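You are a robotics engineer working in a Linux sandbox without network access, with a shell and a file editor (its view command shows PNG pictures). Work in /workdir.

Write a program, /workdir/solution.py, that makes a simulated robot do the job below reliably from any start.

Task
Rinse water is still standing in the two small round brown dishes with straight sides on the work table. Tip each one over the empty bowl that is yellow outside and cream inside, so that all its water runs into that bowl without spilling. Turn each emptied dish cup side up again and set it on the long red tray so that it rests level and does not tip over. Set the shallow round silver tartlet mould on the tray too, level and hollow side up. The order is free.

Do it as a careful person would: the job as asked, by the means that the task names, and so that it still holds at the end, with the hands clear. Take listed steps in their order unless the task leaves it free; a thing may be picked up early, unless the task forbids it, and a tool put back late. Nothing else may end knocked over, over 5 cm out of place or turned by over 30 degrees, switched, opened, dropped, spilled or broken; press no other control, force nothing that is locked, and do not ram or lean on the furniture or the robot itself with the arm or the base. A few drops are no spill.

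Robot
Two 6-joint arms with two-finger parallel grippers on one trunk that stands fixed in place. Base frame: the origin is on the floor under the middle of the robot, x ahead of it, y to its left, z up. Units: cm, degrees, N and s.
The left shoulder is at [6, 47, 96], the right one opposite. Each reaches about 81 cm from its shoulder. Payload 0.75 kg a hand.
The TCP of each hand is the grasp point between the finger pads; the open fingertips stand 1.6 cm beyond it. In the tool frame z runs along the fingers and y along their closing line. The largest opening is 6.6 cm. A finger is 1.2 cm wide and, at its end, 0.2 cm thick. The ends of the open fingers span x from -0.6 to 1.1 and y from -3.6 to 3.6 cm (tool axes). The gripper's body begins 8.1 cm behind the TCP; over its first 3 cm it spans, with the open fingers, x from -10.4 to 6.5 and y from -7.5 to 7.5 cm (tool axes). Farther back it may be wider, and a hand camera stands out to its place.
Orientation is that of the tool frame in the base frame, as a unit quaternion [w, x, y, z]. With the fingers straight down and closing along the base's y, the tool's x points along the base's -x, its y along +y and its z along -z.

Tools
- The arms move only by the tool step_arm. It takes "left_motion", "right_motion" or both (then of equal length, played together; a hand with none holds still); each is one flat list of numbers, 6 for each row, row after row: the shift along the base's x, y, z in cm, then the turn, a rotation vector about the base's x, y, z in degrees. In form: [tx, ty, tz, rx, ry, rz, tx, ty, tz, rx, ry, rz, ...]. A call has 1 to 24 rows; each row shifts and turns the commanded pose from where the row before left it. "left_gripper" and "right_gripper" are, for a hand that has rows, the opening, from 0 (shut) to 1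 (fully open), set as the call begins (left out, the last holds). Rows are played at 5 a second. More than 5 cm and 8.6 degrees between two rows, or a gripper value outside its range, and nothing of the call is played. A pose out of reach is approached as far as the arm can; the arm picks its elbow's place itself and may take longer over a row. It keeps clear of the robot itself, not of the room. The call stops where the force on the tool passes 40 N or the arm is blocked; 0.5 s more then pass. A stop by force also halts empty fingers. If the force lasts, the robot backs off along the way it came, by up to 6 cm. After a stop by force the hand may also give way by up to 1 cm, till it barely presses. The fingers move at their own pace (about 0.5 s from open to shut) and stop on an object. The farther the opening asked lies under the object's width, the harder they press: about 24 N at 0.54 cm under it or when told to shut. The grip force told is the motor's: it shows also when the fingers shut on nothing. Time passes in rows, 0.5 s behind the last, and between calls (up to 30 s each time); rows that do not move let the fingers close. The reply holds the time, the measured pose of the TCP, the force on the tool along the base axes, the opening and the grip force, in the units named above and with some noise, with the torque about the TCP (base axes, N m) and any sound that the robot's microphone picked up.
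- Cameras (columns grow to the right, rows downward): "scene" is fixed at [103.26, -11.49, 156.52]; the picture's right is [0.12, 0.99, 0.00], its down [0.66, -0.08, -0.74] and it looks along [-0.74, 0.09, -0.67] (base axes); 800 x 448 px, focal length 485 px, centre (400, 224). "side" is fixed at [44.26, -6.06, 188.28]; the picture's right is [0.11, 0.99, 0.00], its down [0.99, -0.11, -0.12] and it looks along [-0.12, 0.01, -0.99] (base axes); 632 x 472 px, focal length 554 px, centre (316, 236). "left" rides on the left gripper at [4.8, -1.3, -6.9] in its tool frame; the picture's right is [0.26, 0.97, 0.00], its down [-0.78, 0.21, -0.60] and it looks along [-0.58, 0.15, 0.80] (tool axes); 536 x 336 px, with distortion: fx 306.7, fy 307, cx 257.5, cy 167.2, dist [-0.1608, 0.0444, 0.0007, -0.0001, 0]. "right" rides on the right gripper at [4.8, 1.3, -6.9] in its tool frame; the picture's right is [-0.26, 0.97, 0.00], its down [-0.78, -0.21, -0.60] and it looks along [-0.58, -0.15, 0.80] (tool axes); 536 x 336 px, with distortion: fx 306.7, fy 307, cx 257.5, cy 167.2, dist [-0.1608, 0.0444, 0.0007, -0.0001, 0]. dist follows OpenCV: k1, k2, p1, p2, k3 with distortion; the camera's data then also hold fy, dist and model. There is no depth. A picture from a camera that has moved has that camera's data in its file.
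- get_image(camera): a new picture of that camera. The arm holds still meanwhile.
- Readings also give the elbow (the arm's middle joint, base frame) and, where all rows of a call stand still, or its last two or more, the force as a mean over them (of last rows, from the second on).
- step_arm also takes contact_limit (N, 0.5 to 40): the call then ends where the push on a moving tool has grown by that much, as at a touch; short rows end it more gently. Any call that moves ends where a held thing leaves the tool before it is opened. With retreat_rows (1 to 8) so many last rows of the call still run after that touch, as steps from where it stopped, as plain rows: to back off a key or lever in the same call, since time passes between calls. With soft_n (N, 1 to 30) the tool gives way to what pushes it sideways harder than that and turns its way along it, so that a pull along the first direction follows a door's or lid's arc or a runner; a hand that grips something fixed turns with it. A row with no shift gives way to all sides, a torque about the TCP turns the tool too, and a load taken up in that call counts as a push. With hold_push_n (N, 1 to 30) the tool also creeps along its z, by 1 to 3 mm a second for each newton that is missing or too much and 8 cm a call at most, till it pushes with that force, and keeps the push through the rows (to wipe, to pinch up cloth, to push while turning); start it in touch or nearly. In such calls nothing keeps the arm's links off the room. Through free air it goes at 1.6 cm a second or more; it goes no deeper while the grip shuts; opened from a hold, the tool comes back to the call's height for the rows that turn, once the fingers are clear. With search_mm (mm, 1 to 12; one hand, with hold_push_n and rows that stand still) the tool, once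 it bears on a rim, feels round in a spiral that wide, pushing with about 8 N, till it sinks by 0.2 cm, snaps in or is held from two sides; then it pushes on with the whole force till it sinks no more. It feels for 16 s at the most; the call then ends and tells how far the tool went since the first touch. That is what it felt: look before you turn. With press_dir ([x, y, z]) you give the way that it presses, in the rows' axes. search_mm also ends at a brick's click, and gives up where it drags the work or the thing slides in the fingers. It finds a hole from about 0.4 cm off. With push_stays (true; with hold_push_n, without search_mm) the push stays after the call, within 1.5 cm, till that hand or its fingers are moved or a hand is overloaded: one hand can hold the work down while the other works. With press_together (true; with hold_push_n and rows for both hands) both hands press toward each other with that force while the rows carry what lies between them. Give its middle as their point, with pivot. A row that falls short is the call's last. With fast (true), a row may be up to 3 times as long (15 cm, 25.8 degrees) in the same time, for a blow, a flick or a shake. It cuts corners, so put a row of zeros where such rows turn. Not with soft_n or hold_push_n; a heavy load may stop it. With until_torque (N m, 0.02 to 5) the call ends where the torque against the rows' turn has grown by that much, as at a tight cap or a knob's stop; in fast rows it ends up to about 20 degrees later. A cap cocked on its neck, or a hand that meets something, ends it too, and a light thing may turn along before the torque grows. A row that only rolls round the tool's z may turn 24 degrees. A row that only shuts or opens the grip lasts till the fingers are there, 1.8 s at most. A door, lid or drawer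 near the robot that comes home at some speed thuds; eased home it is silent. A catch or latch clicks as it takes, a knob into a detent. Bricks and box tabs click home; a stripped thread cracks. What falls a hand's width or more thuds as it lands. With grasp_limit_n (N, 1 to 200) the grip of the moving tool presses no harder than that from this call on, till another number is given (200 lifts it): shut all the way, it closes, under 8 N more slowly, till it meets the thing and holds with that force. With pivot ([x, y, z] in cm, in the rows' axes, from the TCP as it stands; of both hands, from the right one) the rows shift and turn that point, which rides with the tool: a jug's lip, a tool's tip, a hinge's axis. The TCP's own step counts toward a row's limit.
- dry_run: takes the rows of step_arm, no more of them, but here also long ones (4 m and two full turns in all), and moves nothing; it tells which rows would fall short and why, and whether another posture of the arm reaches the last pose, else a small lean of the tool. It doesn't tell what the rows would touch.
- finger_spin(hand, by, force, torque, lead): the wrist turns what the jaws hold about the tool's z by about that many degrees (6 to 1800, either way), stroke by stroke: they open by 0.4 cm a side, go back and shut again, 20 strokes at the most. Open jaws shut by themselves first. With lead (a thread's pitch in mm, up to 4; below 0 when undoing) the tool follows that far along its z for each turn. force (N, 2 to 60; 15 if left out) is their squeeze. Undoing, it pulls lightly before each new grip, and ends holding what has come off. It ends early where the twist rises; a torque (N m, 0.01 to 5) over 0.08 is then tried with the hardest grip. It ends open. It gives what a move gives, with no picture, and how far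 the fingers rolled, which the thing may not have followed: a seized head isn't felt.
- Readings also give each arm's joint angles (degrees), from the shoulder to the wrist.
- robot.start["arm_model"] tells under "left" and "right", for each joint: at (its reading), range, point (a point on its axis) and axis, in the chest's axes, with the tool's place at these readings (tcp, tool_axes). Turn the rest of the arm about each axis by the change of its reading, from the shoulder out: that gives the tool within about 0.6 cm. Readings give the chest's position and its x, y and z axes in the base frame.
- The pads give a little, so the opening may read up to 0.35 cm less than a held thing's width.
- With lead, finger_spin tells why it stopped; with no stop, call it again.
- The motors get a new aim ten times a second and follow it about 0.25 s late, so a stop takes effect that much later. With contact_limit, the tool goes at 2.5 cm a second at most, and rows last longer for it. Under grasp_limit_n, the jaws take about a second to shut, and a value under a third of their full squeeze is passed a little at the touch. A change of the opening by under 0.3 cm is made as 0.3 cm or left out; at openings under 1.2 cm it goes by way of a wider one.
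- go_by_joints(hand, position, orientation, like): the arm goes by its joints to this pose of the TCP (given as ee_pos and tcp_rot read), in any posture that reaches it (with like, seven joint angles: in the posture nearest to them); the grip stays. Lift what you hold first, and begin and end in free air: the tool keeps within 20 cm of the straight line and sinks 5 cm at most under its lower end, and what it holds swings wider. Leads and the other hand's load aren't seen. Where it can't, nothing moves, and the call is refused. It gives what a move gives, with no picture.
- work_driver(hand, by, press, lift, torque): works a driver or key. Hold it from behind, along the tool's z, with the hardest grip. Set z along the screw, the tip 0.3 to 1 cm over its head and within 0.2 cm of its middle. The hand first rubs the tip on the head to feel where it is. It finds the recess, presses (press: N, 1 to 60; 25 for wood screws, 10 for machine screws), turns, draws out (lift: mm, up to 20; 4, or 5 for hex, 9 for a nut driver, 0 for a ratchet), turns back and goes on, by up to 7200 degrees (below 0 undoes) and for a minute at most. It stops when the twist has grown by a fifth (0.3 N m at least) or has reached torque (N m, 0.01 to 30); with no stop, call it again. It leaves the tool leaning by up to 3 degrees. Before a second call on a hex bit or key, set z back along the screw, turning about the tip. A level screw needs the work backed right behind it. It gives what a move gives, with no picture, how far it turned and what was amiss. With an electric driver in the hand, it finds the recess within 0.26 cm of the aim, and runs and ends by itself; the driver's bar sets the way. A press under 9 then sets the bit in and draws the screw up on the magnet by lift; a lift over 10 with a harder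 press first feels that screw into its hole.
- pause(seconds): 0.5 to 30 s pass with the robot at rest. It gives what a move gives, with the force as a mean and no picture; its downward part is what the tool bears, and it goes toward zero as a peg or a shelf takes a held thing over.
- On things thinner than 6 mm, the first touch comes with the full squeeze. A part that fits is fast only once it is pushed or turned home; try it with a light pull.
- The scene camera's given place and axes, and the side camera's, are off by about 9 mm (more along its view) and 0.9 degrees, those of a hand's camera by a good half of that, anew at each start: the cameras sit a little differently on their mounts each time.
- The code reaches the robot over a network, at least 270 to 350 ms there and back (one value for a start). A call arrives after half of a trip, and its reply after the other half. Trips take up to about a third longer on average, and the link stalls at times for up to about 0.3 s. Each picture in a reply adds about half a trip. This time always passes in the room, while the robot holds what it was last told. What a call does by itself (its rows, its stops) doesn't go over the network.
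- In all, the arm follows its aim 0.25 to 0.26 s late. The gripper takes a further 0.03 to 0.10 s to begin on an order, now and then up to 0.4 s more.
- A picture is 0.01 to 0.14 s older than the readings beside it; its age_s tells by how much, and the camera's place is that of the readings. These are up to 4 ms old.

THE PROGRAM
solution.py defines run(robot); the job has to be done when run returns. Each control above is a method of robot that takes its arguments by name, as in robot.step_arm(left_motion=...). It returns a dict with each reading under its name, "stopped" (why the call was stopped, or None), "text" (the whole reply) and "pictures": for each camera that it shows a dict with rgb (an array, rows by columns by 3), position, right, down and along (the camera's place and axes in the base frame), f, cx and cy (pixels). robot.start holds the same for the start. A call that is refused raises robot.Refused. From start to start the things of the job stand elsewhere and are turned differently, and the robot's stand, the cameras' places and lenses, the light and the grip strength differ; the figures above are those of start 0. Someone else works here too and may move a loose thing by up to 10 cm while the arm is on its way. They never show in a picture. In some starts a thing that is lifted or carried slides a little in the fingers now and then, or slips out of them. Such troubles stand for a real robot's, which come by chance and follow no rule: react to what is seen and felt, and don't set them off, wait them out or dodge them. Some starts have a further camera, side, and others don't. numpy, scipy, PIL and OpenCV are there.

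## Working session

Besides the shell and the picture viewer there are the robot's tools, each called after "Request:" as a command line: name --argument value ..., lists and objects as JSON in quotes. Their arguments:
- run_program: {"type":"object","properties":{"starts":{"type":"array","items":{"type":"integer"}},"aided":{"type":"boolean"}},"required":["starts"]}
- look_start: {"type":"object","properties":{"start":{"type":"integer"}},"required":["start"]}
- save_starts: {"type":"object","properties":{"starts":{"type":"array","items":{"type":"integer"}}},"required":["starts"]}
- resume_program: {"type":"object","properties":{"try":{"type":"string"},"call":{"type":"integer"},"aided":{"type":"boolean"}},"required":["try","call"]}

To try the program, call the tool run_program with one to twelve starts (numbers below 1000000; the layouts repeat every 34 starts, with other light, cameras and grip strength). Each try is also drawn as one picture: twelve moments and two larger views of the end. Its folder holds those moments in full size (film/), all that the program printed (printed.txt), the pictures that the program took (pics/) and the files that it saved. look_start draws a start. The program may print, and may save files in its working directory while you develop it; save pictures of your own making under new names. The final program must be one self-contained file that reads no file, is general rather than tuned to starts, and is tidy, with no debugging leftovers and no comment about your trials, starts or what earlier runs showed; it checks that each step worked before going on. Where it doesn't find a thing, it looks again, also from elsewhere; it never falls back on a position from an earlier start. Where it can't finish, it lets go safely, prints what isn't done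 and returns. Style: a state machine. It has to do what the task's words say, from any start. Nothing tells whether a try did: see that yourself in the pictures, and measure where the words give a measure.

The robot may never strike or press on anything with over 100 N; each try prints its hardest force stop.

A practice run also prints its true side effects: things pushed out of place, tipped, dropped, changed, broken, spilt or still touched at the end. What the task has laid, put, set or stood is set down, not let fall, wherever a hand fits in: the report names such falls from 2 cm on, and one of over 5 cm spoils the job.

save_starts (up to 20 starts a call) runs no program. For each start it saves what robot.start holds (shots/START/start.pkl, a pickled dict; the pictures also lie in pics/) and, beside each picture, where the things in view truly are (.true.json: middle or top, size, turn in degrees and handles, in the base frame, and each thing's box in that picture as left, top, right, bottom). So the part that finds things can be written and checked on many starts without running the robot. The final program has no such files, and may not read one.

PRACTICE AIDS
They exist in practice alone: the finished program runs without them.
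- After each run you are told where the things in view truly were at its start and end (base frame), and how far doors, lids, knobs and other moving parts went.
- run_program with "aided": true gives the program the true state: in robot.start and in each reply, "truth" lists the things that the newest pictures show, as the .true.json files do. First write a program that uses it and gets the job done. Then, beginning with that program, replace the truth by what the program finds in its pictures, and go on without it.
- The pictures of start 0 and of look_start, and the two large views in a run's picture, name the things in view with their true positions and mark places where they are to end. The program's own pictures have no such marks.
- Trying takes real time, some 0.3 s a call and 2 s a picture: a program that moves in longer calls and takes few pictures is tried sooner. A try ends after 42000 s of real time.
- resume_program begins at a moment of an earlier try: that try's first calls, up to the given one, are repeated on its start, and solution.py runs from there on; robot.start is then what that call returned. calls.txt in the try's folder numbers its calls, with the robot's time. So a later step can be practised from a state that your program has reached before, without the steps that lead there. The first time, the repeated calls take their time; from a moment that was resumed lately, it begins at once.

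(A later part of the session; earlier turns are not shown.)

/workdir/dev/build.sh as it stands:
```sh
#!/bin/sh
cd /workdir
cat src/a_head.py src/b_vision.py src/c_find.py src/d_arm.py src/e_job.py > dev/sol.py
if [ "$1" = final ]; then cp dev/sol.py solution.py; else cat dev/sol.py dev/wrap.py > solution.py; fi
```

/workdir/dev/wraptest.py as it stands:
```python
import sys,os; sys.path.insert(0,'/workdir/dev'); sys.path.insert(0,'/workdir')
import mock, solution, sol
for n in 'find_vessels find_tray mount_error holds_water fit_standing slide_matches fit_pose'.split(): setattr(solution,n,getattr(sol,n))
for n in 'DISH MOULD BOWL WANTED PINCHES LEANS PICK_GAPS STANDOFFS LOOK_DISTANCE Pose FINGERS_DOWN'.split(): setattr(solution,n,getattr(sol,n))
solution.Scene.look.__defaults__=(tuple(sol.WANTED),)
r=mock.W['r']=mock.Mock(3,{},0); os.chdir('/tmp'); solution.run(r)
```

```bash
cd /workdir && cat src/e_job.py
```

```text
# ---------------------------------------------------------------- what is on the table

@dataclass(eq=False)
class Thing:
    shape: Shape
    centre: np.ndarray
    wet: bool = False
    placed: bool = False
    lost: bool = False
    tries: int = 0
    pours: int = 0
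    failed_ways: list = field(default_factory=list)
    measured_by: set = field(default_factory=set)

    def moved_to(self, centre):
        self.centre, self.lost, self.measured_by = centre, False, set()


class Scene:
    """The things and the tray, kept up to date from the fixed cameras."""

    def __init__(self, robot):
        self.robot = robot
        pictures = robot.start["pictures"]
        self.cameras = sorted((name for name in pictures if name not in ("left", "right")),
                              key=lambda name: pictures[name]["along"][2])
        self.offsets = {}
        self.anchors = 0
        self.things, self.empty_spots, self.views, self.tray = [], [], [], None

    @property
    def bowl(self):
        return next((t for t in self.things if t.shape is BOWL), None)

    def missing(self):
        names = [shape.name for shape, count in WANTED.items()
                 if sum(t.shape is shape and not t.lost for t in self.things) < count]
        return names + ["tray"] * (self.tray is None)

    def on_tray(self, thing):
        return beyond_tray(self.tray, thing.centre) < -(thing.shape.foot + 0.8)

    def look(self, shapes=tuple(WANTED)):
        """Sightings and the tray from all fixed cameras. A camera is first brought in line with the others by the tray."""
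        sightings, trays, self.views = [], [], []
        for name in self.cameras:
            picture = self.robot.get_image(camera=name)["pictures"][name]
            view = View(picture, self.offsets.get(name, 0.0))
            tray = find_tray(view, self.tray)
            if name not in self.offsets and tray is not None:
                self.offsets[name] = trays[0].p - tray.p if trays else np.zeros(3)
                view, tray = View(picture, self.offsets[name]), tray.shifted(self.offsets[name])
            trays += [tray] * (tray is not None)
            self.views.append(view)
            sightings += find_vessels(view, shapes) if shapes else []
        if trays:
            self.tray = trays[0]
        return distinct(sightings)

    def shows(self, thing):
        """Whether the latest pictures show a thing's rim, or a good part of it, where the thing should be."""
        fits = (fit_pose(view, thing.shape, Pose(thing.centre), 0.7 * np.eye(3)[:2]) for view in self.views)
        return any(match > 1.0 and flat_distance(pose.p, thing.centre) < 3.0 for pose, match in fits)

    def taken(self, point, thing=None):
        """Whether a known thing, other than this one, stands at the point."""
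        return any(t is not thing and not t.lost and flat_distance(t.centre, point) < 5.5 for t in self.things)

    def trust(self, sighting):
        """A sighting's match over the least needed, less what a hand camera has failed to find at that spot."""
        misses = sum(flat_distance(sighting.pose.p, spot) < 4.0 for spot in self.empty_spots)
        return sighting.match / sighting.shape.least_match - 0.3 * misses

    def update(self, sightings, things=None):
        """Keep things that are seen in their place, follow those that have moved and take on new ones."""
        free = sorted((s for s in sightings if self.trust(s) > 1.0), key=self.trust, reverse=True)
        pending = list(self.things if things is None else things)
        for reach, trust in ((4.0, 1.0), (15.0, 1.2), (np.inf, 1.0)):
            for thing in [t for t in pending if t.lost or reach < np.inf]:
                near = next((s for s in free if s.shape is thing.shape and self.trust(s) > trust
                             and flat_distance(s.pose.p, thing.centre) < reach and not self.taken(s.pose.p, thing)), None)
                if near is not None:
                    free.remove(near)
                    pending.remove(thing)
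                    if thing.lost or not thing.measured_by or flat_distance(near.pose.p, thing.centre) > 2.5:
                        thing.moved_to(near.pose.p)
        for one in free if things is None else []:
            if sum(t.shape is one.shape for t in self.things) < WANTED[one.shape] and not self.taken(one.pose.p):
                self.things.append(Thing(one.shape, one.pose.p, wet=one.shape is DISH))

    def anchor(self, thing):
        """Correct the fixed cameras by a thing that a hand camera has just measured."""
        sightings = self.look()
        same = [s for s in sightings if s.shape is thing.shape
                and flat_distance(s.pose.p, thing.centre) < (3.0 if self.anchors else 8.0)]
        if same:
            self.anchors += 1
            shift = (thing.centre - same[0].pose.p) * FLAT * max(1 / self.anchors, 0.5)
            self.offsets = {name: offset + shift for name, offset in self.offsets.items()}
            self.tray = self.tray.shifted(shift)
            sightings = [Sighting(s.shape, s.pose.shifted(shift), s.match) for s in sightings if s is not same[0]]
            for other in self.things:
                if not other.measured_by:
                    other.centre = other.centre + shift
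        self.update(sightings, [t for t in self.things if t is not thing])


# ---------------------------------------------------------------- the job

class Job:
    """The state machine: each state is a method that does one step, checks it and returns the next state."""

    MOST_TRIES = 6
    MOST_TROUBLES = 14
    MOST_STEPS = 200

    def __init__(self, robot):
        self.robot = robot
        self.arms = [Arm(robot, side) for side in ("left", "right")]
        self.scene = Scene(robot)
        self.searches = self.troubles = 0
        self.arm = self.thing = self.planner = self.way = None
        self.grip = self.standing = self.spot = self.first_matches = None
        self.holding, self.tipping, self.slid = False, False, 0

    def run(self):
        state = self.survey
        for _ in range(self.MOST_STEPS):
            try:
                state = state()
            except (Halted, self.robot.Refused) as trouble:
                print(f"{state.__name__}: {trouble}")
                if self.holding and isinstance(trouble, Dropped):
                    self.note_release()
                    self.thing.lost = True
                self.troubles += 1
                state = self.recover if self.troubles < self.MOST_TROUBLES else None
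            if state is None:
                break
        self.wind_up()

    # -- helpers

    def park(self, arm):
        if arm.parked:
            return
        try:
            arm.follow(Planner(arm, None, self.scene).route(arm.home), speed=20.0)
        except Halted:
            if arm.tool.p[2] < TABLE_Z + 13.0:
                arm.nudge(6.0 * UP + 4.0 * unit((arm.shoulder - arm.tool.p) * FLAT))
            arm.go_home_by_joints()

    def measure(self, thing, rotation, reach):
        """Look at a standing thing with the hand camera until it is seen well; returns its pose and the view."""
        arm, nearest = self.arm, LOOK_DISTANCE[thing.shape]
        distance = nearest
        for _ in range(5):
            sight = arm.viewpoint(rotation, thing.centre, distance)
            if arm.strain(sight) >= IMPOSSIBLE:
                break
            arm.follow(Planner(arm, None, self.scene).route(sight), gap=FULL_GAP, rest=2)
            view = arm.look()
            found = [s for s in find_vessels(view, (thing.shape,), close=True)
                     if flat_distance(s.pose.p, thing.centre) < reach and not self.scene.taken(s.pose.p, thing)]
            if not found and distance > nearest:
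                break
            if not found:
                distance = nearest + 12.0
                continue
            pose = max(found, key=lambda s: s.match - 0.06 * flat_distance(s.pose.p, thing.centre)).pose
            if pose.tilt < LEVEL:
                pose = arm.learn_lean(pose)
            well_seen = distance == nearest and flat_distance(pose.p, thing.centre) < 2.5
            thing.centre, distance = np.maximum(pose.p, [-np.inf, -np.inf, TABLE_Z + thing.shape.height]), nearest
            if well_seen:
                thing.measured_by.add(arm.side)
                return pose, view
        thing.lost = True
        self.scene.empty_spots.append(thing.centre)
        raise Halted(f"the {thing.shape.name} is not where it was seen")

    def hold_matches(self):
        arm = self.arm
        pose = arm.tool @ self.grip.shifted(-SLIDES[self.slid] * UP).inverse()
        return slide_matches(arm.look(), self.thing.shape, pose, arm.tool.apply(PAD))

    def check_hold(self, firm=False):
        """Make sure that the thing is still pinched, and allow for it if it has slid down in the fingers.

        A slide counts only if the picture shows it, and the picture taken at the grasp did not.
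        Where a firm hold is needed, a long slide is trouble.
        """
        arm, shape = self.arm, self.thing.shape
        matches = self.hold_matches()
        best, gains = matches.argmax(), matches - self.first_matches
        in_sight = shape is MOULD and best == 0 and min(matches[0], self.first_matches[0]) > 1.7
        if arm.gap > 1.6 or (arm.gap < 0.08 and not in_sight):
            raise Dropped(f"the {shape.name} is not in the fingers")
        if best > self.slid and matches[best] > matches[self.slid] + 0.3 and gains[best] > gains[self.slid] + 1.0:
            self.grip, self.slid = self.grip.shifted((SLIDES[best] - SLIDES[self.slid]) * UP), best
        if firm and SLIDES[self.slid] > 1.0 and self.thing.tries < 5:
            raise Halted(f"the {shape.name} has slid to the fingertips")

    def carry(self, route):
        speed = 9.0 if self.thing.wet else 12.0
        self.arm.follow(route, speed, 2.8 * speed, rest=1)

    def route_to(self, pose):
        return self.planner.route(pose @ self.grip, self.grip)

    def pouring_spot(self):
        cost, yaw = self.planner.pour(self.grip)
        if cost >= IMPOSSIBLE:
            raise Halted("the bowl is out of this arm's reach")
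        return self.planner.pouring(yaw, 0.0)

    def tip(self, tilt, turn_speed, rest=0):
        """Turn the held dish about its lip, over the bowl, from its present tilt to this one."""
        now = (self.arm.aim @ self.grip.inverse()).tilt
        tilts = np.linspace(now, tilt, int(abs(tilt - now) / 4.0) + 2)[1:]
        yaw = bearing(self.spot.r[:, 0])
        self.tipping = True
        self.arm.follow([self.planner.pouring(yaw, t, tilt < now) @ self.grip for t in tilts], 8.0, turn_speed, rest=rest)
        self.tipping = tilt > 0.0

    def set_down(self, pose):
        """Lower the held thing onto what is under this pose and let go."""
        arm, goal = self.arm, pose @ self.grip
        arm.nudge((goal.p - arm.tool.p) * FLAT + (goal.p[2] + 1.3 - arm.aim.p[2]) * UP, speed=3.0)
        if not arm.feel_down(goal.p[2] - 3.0):
            raise Halted("nothing bears the thing where it is to stand")
        self.let_go()

    def rise(self, height):
        self.arm.nudge((self.arm.tool.p[2] + height - self.arm.aim.p[2]) * UP)

    def let_go(self):
        self.rise(0.2)
        self.note_release()
        self.arm.set_gap(PICK_GAPS[self.thing.shape])
        self.withdraw()

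    def note_release(self):
        """The thing is no longer held: expect it on whatever lies under the hand."""
        centre = (self.arm.tool @ self.grip.inverse()).p
        floor = TABLE_Z + TRAY_FLOOR * (beyond_tray(self.scene.tray, centre) < 0)
        self.thing.moved_to(centre * FLAT + (floor + self.thing.shape.height) * UP)
        self.holding = self.tipping = False

    def withdraw(self):
        arm = self.arm
        arm.nudge(arm.tool.p - 5.0 * arm.tool.axis + 2.0 * UP - arm.aim.p, speed=6.0)

    # -- states

    def survey(self):
        """Look over the table and go on with whatever is left to do."""
        scene = self.scene
        scene.update(scene.look())
        if scene.missing() and self.searches < 4:
            return self.search
        if scene.tray is None:
            return None
        for thing in scene.things:
            thing.placed = thing.placed and scene.on_tray(thing)
        bowl_known = scene.bowl is not None and not scene.bowl.lost
        todo = [t for t in scene.things if t.shape is not BOWL and not t.placed and not t.lost
                and t.tries < self.MOST_TRIES and (bowl_known or not t.wet)]
        if todo:
            self.thing = min(todo, key=lambda t: (t.tries > 3, t.shape is DISH, t is not self.thing, -t.centre[1]))
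            return self.plan
        return None if all(arm.parked for arm in self.arms) else self.clear_hands

    def clear_hands(self):
        for arm in self.arms:
            self.park(arm)
        return self.survey

    def search(self):
        """Take the arms out of the cameras' way; if that is not enough, sweep the table with the hand cameras."""
        self.searches += 1
        for arm in self.arms:
            self.park(arm)
        self.scene.update(self.scene.look())
        for arm in self.arms:
            for swing, radius in ((-10.0, 30.0), (25.0, 34.0), (55.0, 36.0), (40.0, 46.0), (5.0, 42.0)):
                if not self.scene.missing():
                    break
                yaw = -swing * np.sign(arm.shoulder[1])
                arm.follow([upright(arm.shoulder + radius * heading(yaw) + 13 * UP, yaw) @ FINGERS_DOWN],
                           gap=FULL_GAP, rest=2)
                view = arm.look()
                self.scene.update(find_vessels(view, close=True))
                if self.scene.tray is None:
                    self.scene.tray = find_tray(view)
            self.park(arm)
        return self.survey

    def plan(self):
        """Choose the arm and the grip that suit the whole way from the table to the tray."""
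        thing, costs = self.thing, {}
        thing.tries += 1
        for way in product(self.arms, (-1, 1), LEANS[thing.shape]):
            arm, side, lean = way
            planner, grip = Planner(arm, thing, self.scene), rim_grip(thing.shape, side, lean)
            costs[way] = planner.pick(grip)[0] + 0.03 * lean + 0.7 * thing.failed_ways.count(way)
            if costs[way] < IMPOSSIBLE:
                costs[way] += planner.place(grip)[0] + (planner.pour(grip)[0] if thing.wet else 0.0)
        self.way = min(costs, key=costs.get)
        if costs[self.way] >= IMPOSSIBLE:
            print(f"neither arm has a way to handle the {thing.shape.name}")
            thing.tries += 2
            return self.survey
        self.arm, side, lean = self.way
        self.planner, self.grip = Planner(self.arm, thing, self.scene), rim_grip(thing.shape, side, lean)
        for arm in self.arms:
            if arm is not self.arm:
                self.park(arm)
        return self.sight_bowl if thing.wet and self.arm.side not in self.scene.bowl.measured_by else self.approach

    def sight_bowl(self):
        """Measure the bowl with the camera of the hand that will pour into it."""
        bowl = self.scene.bowl
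        self.measure(bowl, (self.planner.pouring(self.planner.pour(self.grip)[1], 0.0) @ self.grip).r, 16.0)
        self.scene.anchor(bowl)
        return self.approach

    def approach(self):
        """Measure the thing from close by, with the hand turned as it will grasp."""
        thing = self.thing
        before = thing.centre
        yaw = self.planner.pick(self.grip)[1]
        pose, _ = self.measure(thing, (upright(thing.centre, yaw) @ self.grip).r, 16.0)
        self.scene.anchor(thing)
        if flat_distance(thing.centre, before) > 3.0:
            thing.tries -= 1
            return self.plan
        lean = shortest_turn(UP, pose.axis) if pose.tilt >= LEVEL else np.eye(3)
        self.standing = Pose(pose.p, lean @ turn(yaw * UP))
        return self.line_up

    def line_up(self):
        """Bring the fingertips just above the wall, and correct their place by the hand camera."""
        arm, shape = self.arm, self.thing.shape
        back = Pose(np.array([0.0, 0.0, -STANDOFFS[shape]]))
        goal = self.standing @ self.grip @ back
        arm.follow([goal.shifted(-3.0 * goal.axis), goal], speed=8.0, gap=max(PICK_GAPS[shape], 3.2), rest=2)
        for _ in range(3):
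            pose, match = fit_standing(arm.look(), shape, self.standing, 0.5, 0.5, 1.5)
            if match < shape.least_match or np.linalg.norm(pose.p - self.standing.p) > 2.0:
                break
            self.standing = Pose(pose.p, self.standing.r)
            miss = (self.standing @ self.grip @ back).p - arm.tool.p
            if abs(miss @ goal.r[:, 1]) < 0.7:
                return self.grasp
            arm.nudge(miss)
        self.withdraw()
        raise Halted(f"the {shape.name} has left its place")

    def grasp(self):
        """Lower the fingers astride the wall and shut them. Beside the low mould, a finger feels for the table."""
        arm, shape = self.arm, self.thing.shape
        goal = self.standing @ self.grip
        arm.nudge(goal.p + 0.4 * (shape is MOULD) * UP - arm.tool.p)
        miss = goal.p - arm.tool.p
        if miss[2] < -1.0 and arm.force[2] > 12.0:
            raise Halted(f"a finger has met the {shape.name}'s rim")
        if np.linalg.norm(miss * FLAT) > 0.35:
            arm.nudge(miss * FLAT)
        if shape is MOULD:
            arm.set_gap(PICK_GAPS[shape])
            arm.feel_down(goal.p[2] - 0.9)
        arm.set_gap(0.0)
        self.grip = self.grip.shifted((arm.tool.p[2] - goal.p[2]) * UP)
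        self.holding, self.slid = True, 0
        self.first_matches = self.hold_matches()
        return self.lift

    def lift(self):
        """Lift the thing a little and see that it has come along."""
        self.rise(CARRY_HEIGHT + self.arm.sag(self.arm.tool.p))
        self.check_hold(firm=True)
        return self.toward_bowl if self.thing.wet else self.over_tray

    def toward_bowl(self):
        """Carry the dish low over the table, and check the hold before it has to clear the bowl's rim."""
        route = [w for w in self.route_to(self.pouring_spot())
                 if flat_distance((w @ self.grip.inverse()).p, self.scene.bowl.centre) > BOWL.rim + DISH.rim + 6.0]
        if route and flat_distance(route[0].p, route[-1].p) > 3.0:
            self.carry(route)
            self.check_hold(firm=True)
        return self.over_bowl

    def over_bowl(self):
        """Hold the dish over the bowl, and make sure that the bowl is still there."""
        bowl = self.scene.bowl
        for _ in range(4):
            before, self.spot = bowl.centre, self.pouring_spot()
            self.carry(self.route_to(self.spot))
            self.check_hold(firm=True)
            self.scene.update(self.scene.look((BOWL,)), [bowl])
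            if flat_distance(bowl.centre, before) > 1.0:
                continue
            if self.thing.tries < 3 and not self.scene.shows(bowl):
                raise Halted("the bowl is not to be seen under the dish")
            return self.pour
        raise Halted("the bowl does not stay in one place")

    def pour(self):
        """Tip the dish slowly about its lip, let it drain and turn it back."""
        self.tip(16.0, 16.0)
        self.check_hold(firm=True)
        self.tip(68.0, 11.0)
        self.check_hold()
        self.tip(FULL_TILT, 16.0, rest=10)
        self.thing.pours += 1
        self.thing.wet = (self.arm.tool @ self.grip.inverse()).tilt < 95.0 and self.thing.pours < 3
        self.tip(0.0, 28.0)
        self.check_hold()
        return self.over_bowl if self.thing.wet else self.over_tray

    def over_tray(self):
        """Hold the thing level over a free place on the tray, and make sure that the tray is still there."""
        for _ in range(4):
            cost, self.spot = self.planner.place(self.grip)
            if cost >= IMPOSSIBLE:
                raise Halted("no free place on the tray is in this arm's reach")
            before = self.scene.tray
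            self.carry(self.route_to(self.spot.shifted(3.5 * UP)))
            self.check_hold()
            self.scene.look(())
            if flat_distance(self.scene.tray.p, before.p) < 1.5:
                return self.place
        raise Halted("the tray does not stay in one place")

    def place(self):
        self.arm.follow([self.spot.shifted(3.0 * UP) @ self.grip], speed=4.0)
        self.set_down(self.spot)
        return self.inspect

    def inspect(self):
        """See from close by that the thing stands level on the tray's floor, and that a dish is empty."""
        thing = self.thing
        pose, view = self.measure(thing, self.arm.aim.r, 8.0)
        thing.wet = thing.pours == 1 and holds_water(view, pose)
        thing.placed = pose.tilt < LEVEL and self.scene.on_tray(thing) and not thing.wet
        return self.survey

    def recover(self):
        """After trouble: put back what is still held, or else open the fingers and rise, then look again."""
        arm = self.arm
        if arm is None:
            return self.survey
        self.thing.failed_ways.append(self.way)
        if self.holding:
            self.check_hold()
            if self.tipping:
                self.tip(0.0, 28.0)
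            if flat_distance(arm.tool.p, (self.standing @ self.grip).p) > 3.0:
                self.carry(self.route_to(self.standing.shifted(3.0 * UP)))
            self.set_down(self.standing)
        elif arm.gap < 1.7 or arm.tool.p[2] < TABLE_Z + 7.0:
            arm.set_gap(max(arm.gap, PICK_GAPS[self.thing.shape]))
            self.withdraw()
        self.park(arm)
        return self.survey

    def wind_up(self):
        """Set down what is still held, clear the hands and say what is left undone."""
        try:
            if self.holding:
                self.arm.feel_down(TABLE_Z)
                self.let_go()
            for arm in self.arms:
                self.park(arm)
        except (Halted, self.robot.Refused) as trouble:
            print(f"the hands could not be cleared: {trouble}")
        undone = [f"the {name} was not found" for name in self.scene.missing()]
        undone += [f"a {t.shape.name} is not {'emptied' if t.wet else 'on the tray'}"
                   for t in self.scene.things if t.shape is not BOWL and not t.placed]
        print("Not done: " + "; ".join(undone) if undone else "Done: both dishes are emptied and on the tray with the mould.")


def run(robot):
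    Job(robot).run()
```

```bash
cd /workdir && export OMP_NUM_THREADS=1 OPENBLAS_NUM_THREADS=1 && sh dev/build.sh && timeout 500 python dev/wraptest.py 2>&1 | tail -5; rm -rf src_v4; cp -r src src_v4
```

```text
[0s #-1] (side camera hidden)
[202s #121] Done: both dishes are emptied and on the tray with the mould.
```

Request:
run_program --starts '[210,212,223,217,222,224,225,226,227,229,230,232]' --aided true

```text
start 210: the program ran to its end; ended at 243 s after 128 calls; force stops 0; side effects: none; picture: runs/012_start210/film.png
truly, at the start (base frame, cm): ramekin middle [33.7, 5.6, 82.1], turned 171.0 degrees; yellow prep bowl middle [35.4, -8.3, 83.1], turned -174.0 degrees; serving tray middle [54.0, -1.5, 81.4], turned 180.0 degrees; ramekin middle [35.0, -23.8, 82.1], turned -168.0 degrees; tartlet mould middle [35.6, 37.5, 81.0], turned -110.0 degrees
truly, at the end (base frame, cm): ramekin middle [53.2, -10.6, 82.5], turned 164.0 degrees; yellow prep bowl middle [35.4, -8.3, 83.1], turned -174.0 degrees; serving tray middle [53.7, -1.1, 81.4], turned -180.0 degrees; ramekin middle [52.3, -0.7, 82.5], turned -112.0 degrees; tartlet mould middle [52.8, 15.9, 81.4], turned -148.0 degrees
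truly, parts that move: pepper mill crank turns from 0 (shut) to 360 (open) degrees: -0 at the start, -0 to -0 on the way, -0 at the end; cherry stoner plunger slides from 0 (shut) to 34 (open) mm: -0 at the start, -0 to -0 on the way, -0 at the end; dial turns from 0 (shut) to 355 (open) degrees: 0 at the start, 0 to 0 on the way, 0 at the end; nutcracker lever turns from 0 (shut) to 75 (open) degrees: -0 at the start, -0 to -0 on the way, -0 at the end
[0s #-1] (side camera hidden)
[17s #8] line_up: the mould has left its place
[241s #127] Done: both dishes are emptied and on the tray with the mould.

start 212: the program ran to its end; ended at 246 s after 144 calls; force stops 0; side effects: none; picture: runs/012_start212/film.png
truly, at the start (base frame, cm): ramekin middle [36.5, 16.2, 82.1], turned 165.0 degrees; yellow prep bowl middle [36.0, -5.0, 83.1], turned 90.0 degrees; serving tray middle [54.0, -1.5, 81.4], turned -180.0 degrees; ramekin middle [44.3, -33.8, 82.1], turned 152.0 degrees; tartlet mould middle [46.0, 32.7, 81.0], turned -150.0 degrees
truly, at the end (base frame, cm): ramekin middle [52.9, 3.9, 82.5], turned -151.0 degrees; yellow prep bowl middle [36.0, -5.0, 83.1], turned 90.0 degrees; serving tray middle [54.0, -1.5, 81.4], turned -180.0 degrees; ramekin middle [54.3, -8.6, 82.5], turned 146.0 degrees; tartlet mould middle [54.0, 15.7, 81.4], turned -124.0 degrees
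truly, parts that move: pepper mill crank turns from 0 (shut) to 360 (open) degrees: -0 at the start, -0 to -0 on the way, -0 at the end; cherry stoner plunger slides from 0 (shut) to 34 (open) mm: -0 at the start, -0 to -0 on the way, -0 at the end; dial turns from 0 (shut) to 355 (open) degrees: 0 at the start, 0 to 0 on the way, 0 at the end; nutcracker lever turns from 0 (shut) to 75 (open) degrees: -0 at the start, -0 to -0 on the way, -0 at the end; coffee mill crank turns from 0 (shut) to 360 (open) degrees: -0 at the start, -0 to -0 on the way, -0 at the end
[244s #143] Done: both dishes are emptied and on the tray with the mould.

start 223: the program ran to its end; ended at 248 s after 139 calls; force stops 0; side effects: none; picture: runs/012_start223/film.png
truly, at the start (base frame, cm): ramekin middle [35.7, 15.3, 82.1], turned 57.0 degrees; yellow prep bowl middle [35.4, -11.0, 83.1], turned -174.0 degrees; serving tray middle [54.0, -1.5, 81.4], turned 180.0 degrees; ramekin middle [35.1, -37.8, 82.1], turned 105.0 degrees; tartlet mould middle [42.4, 33.2, 81.0], turned -8.0 degrees
truly, at the end (base frame, cm): ramekin middle [52.5, -8.0, 82.5], turned 19.0 degrees; yellow prep bowl middle [35.4, -11.0, 83.1], turned -174.0 degrees; serving tray middle [53.9, -1.4, 81.4], turned -180.0 degrees; ramekin middle [53.2, -18.6, 82.5], turned 75.0 degrees; tartlet mould middle [53.2, 16.5, 81.4], turned -56.0 degrees
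truly, parts that move: pepper mill crank turns from 0 (shut) to 360 (open) degrees: -0 at the start, -0 to -0 on the way, -0 at the end; cherry stoner plunger slides from 0 (shut) to 34 (open) mm: -0 at the start, -0 to -0 on the way, -0 at the end; dial turns from 0 (shut) to 355 (open) degrees: 0 at the start, 0 to 0 on the way, 0 at the end; nutcracker lever turns from 0 (shut) to 75 (open) degrees: -0 at the start, -0 to -0 on the way, -0 at the end
[245s #138] Done: both dishes are emptied and on the tray with the mould.

start 217: the program ran to its end; ended at 257 s after 146 calls; force stops 0; side effects: none; picture: runs/012_start217/film.png
truly, at the start (base frame, cm): ramekin middle [35.1, 21.5, 82.1], turned -174.0 degrees; yellow prep bowl middle [35.9, -2.1, 83.1], turned 95.0 degrees; serving tray middle [54.0, -1.5, 81.4], turned -180.0 degrees; ramekin middle [39.4, -33.8, 82.1], turned -170.0 degrees; tartlet mould middle [45.1, 39.3, 81.0], turned -173.0 degrees; cherry stoner plunger middle [71.0, 21.0, 96.8], slid to -0.0 (shut 0.0, open 3.4); pepper mill crank middle [65.0, 41.6, 95.5], turned to -0.0 degrees (shut 0.0, open 360.0)
truly, at the end (base frame, cm): ramekin middle [53.9, 4.5, 82.5], turned 154.0 degrees; yellow prep bowl middle [35.9, -2.1, 83.1], turned 95.0 degrees; serving tray middle [53.8, -1.3, 81.4], turned -179.0 degrees; ramekin middle [54.0, -8.8, 82.5], turned -116.0 degrees; tartlet mould middle [53.5, 16.2, 81.4], turned 124.0 degrees
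truly, parts that move: cherry stoner plunger slides from 0 (shut) to 34 (open) mm: -0 at the start, -0 to -0 on the way, -0 at the end; pepper mill crank turns from 0 (shut) to 360 (open) degrees: -0 at the start, -0 to -0 on the way, -0 at the end; dial turns from 0 (shut) to 355 (open) degrees: 0 at the start, 0 to 0 on the way, 0 at the end; nutcracker lever turns from 0 (shut) to 75 (open) degrees: -0 at the start, -0 to -0 on the way, -0 at the end
[254s #145] Done: both dishes are emptied and on the tray with the mould.

start 222: the program ran to its end; ended at 251 s after 137 calls; force stops 0; side effects: none; picture: runs/012_start222/film.png
truly, at the start (base frame, cm): ramekin middle [37.8, 11.7, 82.1], turned 155.0 degrees; yellow prep bowl middle [36.0, -5.0, 83.1], turned 90.0 degrees; serving tray middle [54.0, -1.5, 81.4], turned 180.0 degrees; ramekin middle [37.2, -29.6, 82.1], turned 162.0 degrees; tartlet mould middle [39.2, 42.1, 81.0], turned -55.0 degrees
truly, at the end (base frame, cm): ramekin middle [53.0, -7.7, 82.5], turned 130.0 degrees; yellow prep bowl middle [36.0, -5.0, 83.1], turned 90.0 degrees; serving tray middle [54.0, -1.5, 81.4], turned -180.0 degrees; ramekin middle [53.7, -18.9, 82.5], turned -166.0 degrees; tartlet mould middle [53.1, 16.1, 81.4], turned -61.0 degrees
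truly, parts that move: pepper mill crank turns from 0 (shut) to 360 (open) degrees: -0 at the start, -0 to -0 on the way, -0 at the end; cherry stoner plunger slides from 0 (shut) to 34 (open) mm: -0 at the start, -0 to -0 on the way, -0 at the end; dial turns from 0 (shut) to 355 (open) degrees: 0 at the start, 0 to 0 on the way, 0 at the end; nutcracker lever turns from 0 (shut) to 75 (open) degrees: -0 at the start, -0 to -0 on the way, -0 at the end
[248s #136] Done: both dishes are emptied and on the tray with the mould.

start 224: the program ran to its end; ended at 248 s after 139 calls; force stops 0; side effects: none; picture: runs/012_start224/film.png
truly, at the start (base frame, cm): ramekin middle [36.8, 16.7, 82.1], turned 100.0 degrees; yellow prep bowl middle [35.8, -1.8, 83.1], turned -176.0 degrees; serving tray middle [54.0, -1.5, 81.4], turned 180.0 degrees; ramekin middle [34.1, -18.7, 82.1], turned 20.0 degrees; tartlet mould middle [55.6, 30.9, 81.0], turned 39.0 degrees; cherry stoner plunger middle [71.0, 21.0, 96.8], slid to -0.0 (shut 0.0, open 3.4)
truly, at the end (base frame, cm): ramekin middle [53.2, 4.7, 82.5], turned 71.0 degrees; yellow prep bowl middle [35.8, -1.8, 83.1], turned -176.0 degrees; serving tray middle [53.7, -1.1, 81.4], turned -179.0 degrees; ramekin middle [54.3, -9.3, 82.5], turned 39.0 degrees; tartlet mould middle [52.8, 16.8, 81.4], turned 59.0 degrees
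truly, parts that move: cherry stoner plunger slides from 0 (shut) to 34 (open) mm: -0 at the start, -0 to -0 on the way, -0 at the end; pepper mill crank turns from 0 (shut) to 360 (open) degrees: -0 at the start, -0 to -0 on the way, -0 at the end; dial turns from 0 (shut) to 355 (open) degrees: 0 at the start, 0 to 0 on the way, 0 at the end; nutcracker lever turns from 0 (shut) to 75 (open) degrees: -0 at the start, -0 to -0 on the way, -0 at the end
[245s #138] Done: both dishes are emptied and on the tray with the mould.

start 225: the program ran to its end; ended at 242 s after 130 calls; force stops 0; side effects: none; picture: runs/012_start225/film.png
truly, at the start (base frame, cm): ramekin middle [35.1, 13.2, 82.1], turned -176.0 degrees; yellow prep bowl middle [36.0, -5.0, 83.1], turned 90.0 degrees; serving tray middle [54.0, -1.5, 81.4], turned 180.0 degrees; ramekin middle [39.6, -38.4, 82.1], turned -50.0 degrees; tartlet mould middle [54.6, 33.5, 81.0], turned 61.0 degrees; cherry stoner plunger middle [71.0, 21.0, 96.8], slid to -0.0 (shut 0.0, open 3.4)
truly, at the end (base frame, cm): ramekin middle [53.9, 3.5, 82.5], turned 162.0 degrees; yellow prep bowl middle [36.0, -5.0, 83.1], turned 90.0 degrees; serving tray middle [54.0, -1.5, 81.4], turned -180.0 degrees; ramekin middle [54.0, -8.7, 82.5], turned -5.0 degrees; tartlet mould middle [52.3, 15.5, 81.4], turned 49.0 degrees
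truly, parts that move: cherry stoner plunger slides from 0 (shut) to 34 (open) mm: -0 at the start, -0 to -0 on the way, -0 at the end; pepper mill crank turns from 0 (shut) to 360 (open) degrees: -0 at the start, -0 to -0 on the way, -0 at the end; dial turns from 0 (shut) to 355 (open) degrees: 0 at the start, 0 to 0 on the way, 0 at the end; nutcracker lever turns from 0 (shut) to 75 (open) degrees: -0 at the start, -0 to -0 on the way, -0 at the end
[0s #-1] (side camera hidden)
[240s #129] Done: both dishes are emptied and on the tray with the mould.

start 226: the program ran to its end; ended at 214 s after 117 calls; force stops 0; side effects: none; picture: runs/012_start226/film.png
truly, at the start (base frame, cm): ramekin middle [35.9, 13.1, 82.1], turned -125.0 degrees; yellow prep bowl middle [35.5, -4.5, 83.1], turned -85.0 degrees; serving tray middle [54.0, -1.5, 81.4], turned -180.0 degrees; ramekin middle [33.9, -27.1, 82.1], turned 160.0 degrees; tartlet mould middle [54.0, 34.3, 81.0], turned 99.0 degrees
truly, at the end (base frame, cm): ramekin middle [52.5, -7.1, 82.5], turned -161.0 degrees; yellow prep bowl middle [35.5, -4.5, 83.1], turned -85.0 degrees; serving tray middle [53.6, -0.9, 81.4], turned -179.0 degrees; ramekin middle [53.4, -17.5, 82.5], turned -164.0 degrees; tartlet mould middle [53.2, 12.2, 81.4], turned 87.0 degrees
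truly, parts that move: pepper mill crank turns from 0 (shut) to 360 (open) degrees: -0 at the start, -0 to -0 on the way, -0 at the end; cherry stoner plunger slides from 0 (shut) to 34 (open) mm: -0 at the start, -0 to -0 on the way, -0 at the end; dial turns from 0 (shut) to 355 (open) degrees: 0 at the start, 0 to 0 on the way, 0 at the end; nutcracker lever turns from 0 (shut) to 75 (open) degrees: -0 at the start, -0 to -0 on the way, -0 at the end
[0s #-1] (side camera hidden)
[213s #116] Done: both dishes are emptied and on the tray with the mould.

start 227: the program ran to its end; ended at 227 s after 126 calls; force stops 0; side effects: none; picture: runs/012_start227/film.png
truly, at the start (base frame, cm): ramekin middle [36.4, 21.5, 82.1], turned -123.0 degrees; yellow prep bowl middle [36.0, -5.0, 83.1], turned 90.0 degrees; serving tray middle [54.0, -1.5, 81.4], turned 180.0 degrees; ramekin middle [37.3, -29.3, 82.1], turned 48.0 degrees; tartlet mould middle [42.6, 36.5, 81.0], turned -130.0 degrees; cherry stoner plunger middle [71.0, 21.0, 96.8], slid to -0.0 (shut 0.0, open 3.4); pepper mill crank middle [65.0, 41.6, 95.5], turned to -0.0 degrees (shut 0.0, open 360.0)
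truly, at the end (base frame, cm): ramekin middle [53.4, 4.2, 82.5], turned -153.0 degrees; yellow prep bowl middle [36.0, -5.0, 83.1], turned 90.0 degrees; serving tray middle [53.9, -1.4, 81.4], turned -180.0 degrees; ramekin middle [53.9, -9.6, 82.5], turned 93.0 degrees; tartlet mould middle [53.2, 16.0, 81.4], turned -114.0 degrees
truly, parts that move: cherry stoner plunger slides from 0 (shut) to 34 (open) mm: -0 at the start, -0 to -0 on the way, -0 at the end; pepper mill crank turns from 0 (shut) to 360 (open) degrees: -0 at the start, -0 to -0 on the way, -0 at the end; dial turns from 0 (shut) to 355 (open) degrees: 0 at the start, 0 to 0 on the way, 0 at the end; nutcracker lever turns from 0 (shut) to 75 (open) degrees: -0 at the start, -0 to -0 on the way, -0 at the end
[0s #-1] (side camera hidden)
[226s #125] Done: both dishes are emptied and on the tray with the mould.

start 229: the program ran to its end; ended at 255 s after 144 calls; force stops 0; side effects: none; picture: runs/012_start229/film.png
truly, at the start (base frame, cm): ramekin middle [35.6, 16.6, 82.1], turned 152.0 degrees; yellow prep bowl middle [36.0, -5.0, 83.1], turned 90.0 degrees; serving tray middle [54.0, -1.5, 81.4], turned 180.0 degrees; ramekin middle [38.1, -32.2, 82.1], turned -107.0 degrees; tartlet mould middle [43.3, 32.9, 81.0], turned -70.0 degrees
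truly, at the end (base frame, cm): ramekin middle [53.3, 4.8, 82.5], turned -158.0 degrees; yellow prep bowl middle [36.0, -5.0, 83.1], turned 90.0 degrees; serving tray middle [54.0, -1.5, 81.4], turned -180.0 degrees; ramekin middle [53.6, -8.5, 82.5], turned -65.0 degrees; tartlet mould middle [53.2, 16.6, 81.4], turned -56.0 degrees
truly, parts that move: pepper mill crank turns from 0 (shut) to 360 (open) degrees: -0 at the start, -0 to -0 on the way, -0 at the end; cherry stoner plunger slides from 0 (shut) to 34 (open) mm: -0 at the start, -0 to -0 on the way, -0 at the end; dial turns from 0 (shut) to 355 (open) degrees: 0 at the start, 0 to 0 on the way, 0 at the end; nutcracker lever turns from 0 (shut) to 75 (open) degrees: -0 at the start, -0 to -0 on the way, -0 at the end
[252s #143] Done: both dishes are emptied and on the tray with the mould.

start 230: the program ran to its end; ended at 322 s after 191 calls; force stops 0; side effects: none; picture: runs/012_start230/film.png
truly, at the start (base frame, cm): ramekin middle [35.5, 17.4, 82.1], turned 34.0 degrees; yellow prep bowl middle [36.0, -5.0, 83.1], turned 90.0 degrees; serving tray middle [54.0, -1.5, 81.4], turned -180.0 degrees; ramekin middle [33.4, -30.9, 82.1], turned -97.0 degrees; tartlet mould middle [37.2, 33.5, 81.0], turned -152.0 degrees; cherry stoner plunger middle [71.0, 21.0, 96.8], slid to -0.0 (shut 0.0, open 3.4)
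truly, at the end (base frame, cm): ramekin middle [54.3, 3.1, 82.5], turned 2.0 degrees; yellow prep bowl middle [36.0, -5.0, 83.1], turned 90.0 degrees; serving tray middle [53.9, -1.4, 81.4], turned -180.0 degrees; ramekin middle [54.5, -8.1, 82.5], turned -45.0 degrees; tartlet mould middle [53.8, 14.2, 81.4], turned -119.0 degrees
truly, parts that move: cherry stoner plunger slides from 0 (shut) to 34 (open) mm: -0 at the start, -0 to -0 on the way, -0 at the end; pepper mill crank turns from 0 (shut) to 360 (open) degrees: -0 at the start, -0 to -0 on the way, -0 at the end; dial turns from 0 (shut) to 355 (open) degrees: 0 at the start, 0 to 0 on the way, 0 at the end; nutcracker lever turns from 0 (shut) to 75 (open) degrees: -0 at the start, -0 to -0 on the way, -0 at the end
[193s #116] pour: the dish has slid to the fingertips
[319s #190] Done: both dishes are emptied and on the tray with the mould.

start 232: the program ran to its end; ended at 245 s after 140 calls; force stops 0; side effects: none; picture: runs/012_start232/film.png
truly, at the start (base frame, cm): ramekin middle [36.4, 9.2, 82.1], turned 49.0 degrees; yellow prep bowl middle [36.0, -5.0, 83.1], turned 90.0 degrees; serving tray middle [54.0, -1.5, 81.4], turned -180.0 degrees; ramekin middle [33.2, -28.1, 82.1], turned 177.0 degrees; tartlet mould middle [49.6, 36.2, 81.0], turned 4.0 degrees
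truly, at the end (base frame, cm): ramekin middle [53.1, 5.3, 82.5], turned 84.0 degrees; yellow prep bowl middle [35.8, -5.3, 83.1], turned 88.0 degrees; serving tray middle [53.7, -1.2, 81.4], turned -180.0 degrees; ramekin middle [53.3, -8.2, 82.5], turned -154.0 degrees; tartlet mould middle [53.0, 17.0, 81.4], turned -46.0 degrees
truly, parts that move: pepper mill crank turns from 0 (shut) to 360 (open) degrees: -0 at the start, -0 to -0 on the way, -0 at the end; cherry stoner plunger slides from 0 (shut) to 34 (open) mm: -0 at the start, -0 to -0 on the way, -0 at the end; dial turns from 0 (shut) to 355 (open) degrees: 0 at the start, 0 to 0 on the way, 0 at the end; nutcracker lever turns from 0 (shut) to 75 (open) degrees: -0 at the start, -0 to -0 on the way, -0 at the end
[242s #139] Done: both dishes are emptied and on the tray with the mould.
```

```bash
cd /workdir && export OMP_NUM_THREADS=1 OPENBLAS_NUM_THREADS=1 && cat dev/pours.py && python dev/pours.py runs/012_* 2>&1 | tail -80
```

```text
# true lip position relative to the bowl's rim middle through every pour
import sys, pickle, numpy as np
sys.path.insert(0,'dev')
from sol import *
for run in sys.argv[1:]:
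    log=pickle.load(open(run+'/log.pkl','rb')); fits={f['call']:f for f in pickle.load(open(run+'/fits.pkl','rb'))}
    line=''; B=None
    for i,(n,k,o,tag) in enumerate(log):
        for t in o.get('truth') or []:
            if t['name'].startswith('yellow'): B=np.array(t['centre'])+[0,0,3.05]
        f=fits.get(i)
        if f and f['kind']=='fit_pinched' and f['state'] in('pour','over_bowl') and f['truth']:
            t=f['truth']; pose=Pose(*f['pose']); fw=unit(-pose.r[:,0]*FLAT) if t['tilt']<45 else unit(pose.axis*FLAT); a=np.radians(t['tilt']*(t['tilt']>8))
            lip=np.array(t['centre'])+2.1*(np.sin(a)*fw+np.cos(a)*UP)+4.07*(np.cos(a)*fw-np.sin(a)*UP)-B
            if f['state']=='over_bowl': line+=f"\n   {f['side'][0]} fw{bearing(fw):4.0f} #{i:3d}"
            line+=f" | {t['tilt']:3d}: {lip@fw:4.1f} {lip@np.cross(UP,fw):4.1f} {lip[2]:4.1f}"
    print(run[5:],line)
012_start210 
   r fw -30 # 61 |   4:  1.8 -0.5  6.5 |  20:  1.4 -0.3  4.5 |  73:  0.8 -0.4  2.8 |   4:  2.0 -0.4  6.7
   r fw -20 # 99 |   4:  1.7 -0.4  7.9 |  20:  1.0 -0.3  4.8 |  72:  0.8 -0.2  2.7 |   5:  1.6 -0.3  6.5
012_start212 
   l fw  39 # 62 |   1:  1.6  1.0  9.2 |  16:  1.6  1.0  4.0 |  67:  2.5  0.3  3.1 |   1:  1.7  0.9  9.2
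   r fw -30 #112 |   2:  2.3 -0.7  8.2 |  14:  2.1 -0.4  5.9 |  66:  2.2 -1.2  1.7 |   2:  2.3 -0.5  6.9
012_start217 
   l fw  30 # 63 |   3:  1.7  1.0  9.0 |  14:  1.6  0.5  6.3 |  64:  2.5  0.8  2.1 |   2:  1.7  0.9  7.4
   r fw -30 #113 |   4:  1.3 -0.8  9.4 |  12:  0.9 -0.4  6.5 |  64:  0.9 -0.9  2.4 |   6:  1.1 -0.3  7.4
012_start222 
   r fw -19 # 60 |   4:  1.2 -0.5  6.5 |  19:  1.1 -0.7  4.8 |  71:  0.7 -0.8  1.6 |   4:  1.2 -0.6  6.5
   r fw -30 #104 |   0:  1.2 -0.9  8.7 |  15:  1.1 -0.5  5.9 |  67:  1.3 -1.2  2.0 |   1:  1.2 -0.6  7.2
012_start223 
   r fw -19 # 63 |   1:  0.1 -1.1  6.7 |  16:  0.1 -1.3  5.0 |  67:  0.4 -1.3  2.1 |   2:  0.4 -0.9  6.7
   r fw -29 #105 |   4:  0.6 -1.0  7.9 |  18:  0.5 -0.9  5.1 |  70:  0.4 -1.3  1.7 |   3:  0.7 -0.9  6.7
012_start224 
   l fw  30 # 59 |   1:  1.8  1.1  8.5 |  14:  1.6  0.8  5.7 |  66:  1.8  1.0  1.8 |   2:  1.8  1.1  6.7
   r fw -40 #104 |   4:  2.4 -0.6  8.4 |  19:  2.3 -0.4  4.3 |  71:  2.6  0.1  2.5 |   5:  2.5 -0.6  8.4
012_start225 
   l fw  30 # 55 |   2:  2.2  0.7  9.0 |  14:  2.2  0.5  6.1 |  65:  3.5  0.5  2.2 |   2:  2.2  1.0  7.5
   r fw -30 # 99 |   3:  2.4 -0.5  8.2 |  19:  2.2 -0.3  5.3 |  72:  1.6 -1.0  1.5 |   3:  2.4 -0.5  6.8
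012_start226 
   r fw -20 # 53 |   2:  0.7 -0.8  6.4 |  15:  0.4 -1.0  5.0 |  67:  0.4 -0.7  2.4 |   2:  1.0 -0.7  6.5
   r fw -29 # 90 |   5:  1.3 -0.3  7.4 |  18:  0.9  0.1  5.2 |  70:  0.3 -0.3  2.0 |   8:  1.3  0.0  6.5
012_start227 
   l fw  30 # 54 |   1:  2.4  0.5  8.8 |  15:  1.8  0.1  5.6 |  67:  1.7  0.3  1.8 |   2:  2.2  0.6  6.7
   r fw -30 # 96 |   3:  2.2 -0.7  8.2 |  19:  1.7 -0.2  6.1 |  71:  1.8 -0.0  3.4 |   3:  2.1 -0.6  7.2
012_start229 
   l fw  29 # 59 |   3:  1.8  0.9  9.0 |  17:  1.7  0.5  6.2 |  69:  2.3  0.2  3.1 |   4:  1.8  0.9  7.5
   r fw -30 #110 |   2:  1.7 -0.7  8.9 |  14:  1.5 -0.3  6.5 |  66:  1.8 -0.8  2.6 |   3:  1.7 -0.5  7.5
012_start230 
   l fw  40 # 62 |   3:  1.9  0.4  8.7 |  17:  2.0  0.3  3.6 |  68:  2.8 -0.2  2.3 |   3:  1.9  0.2  8.9
   r fw -30 #112 |   3:  2.4 -1.1  8.4 |  18:  2.3 -0.6  6.0
   r fw -20 #157 |   5:  2.4 -1.0  8.4 |  20:  2.2 -0.9  5.2 |  70:  2.5 -0.8  2.3 |   4:  2.4 -0.9  6.9
012_start232 
   l fw  40 # 59 |   4:  2.0  0.0  8.5 |  12:  1.6  0.1  3.6 |  65:  1.8  0.1  1.7 |   4:  2.2 -0.0  8.5
   r fw -30 #107 |   0:  1.6 -0.9  8.0 |  15:  1.6 -0.4  5.8 |  67:  1.6 -1.1  1.6 |   1:  1.6 -0.6  6.9
```

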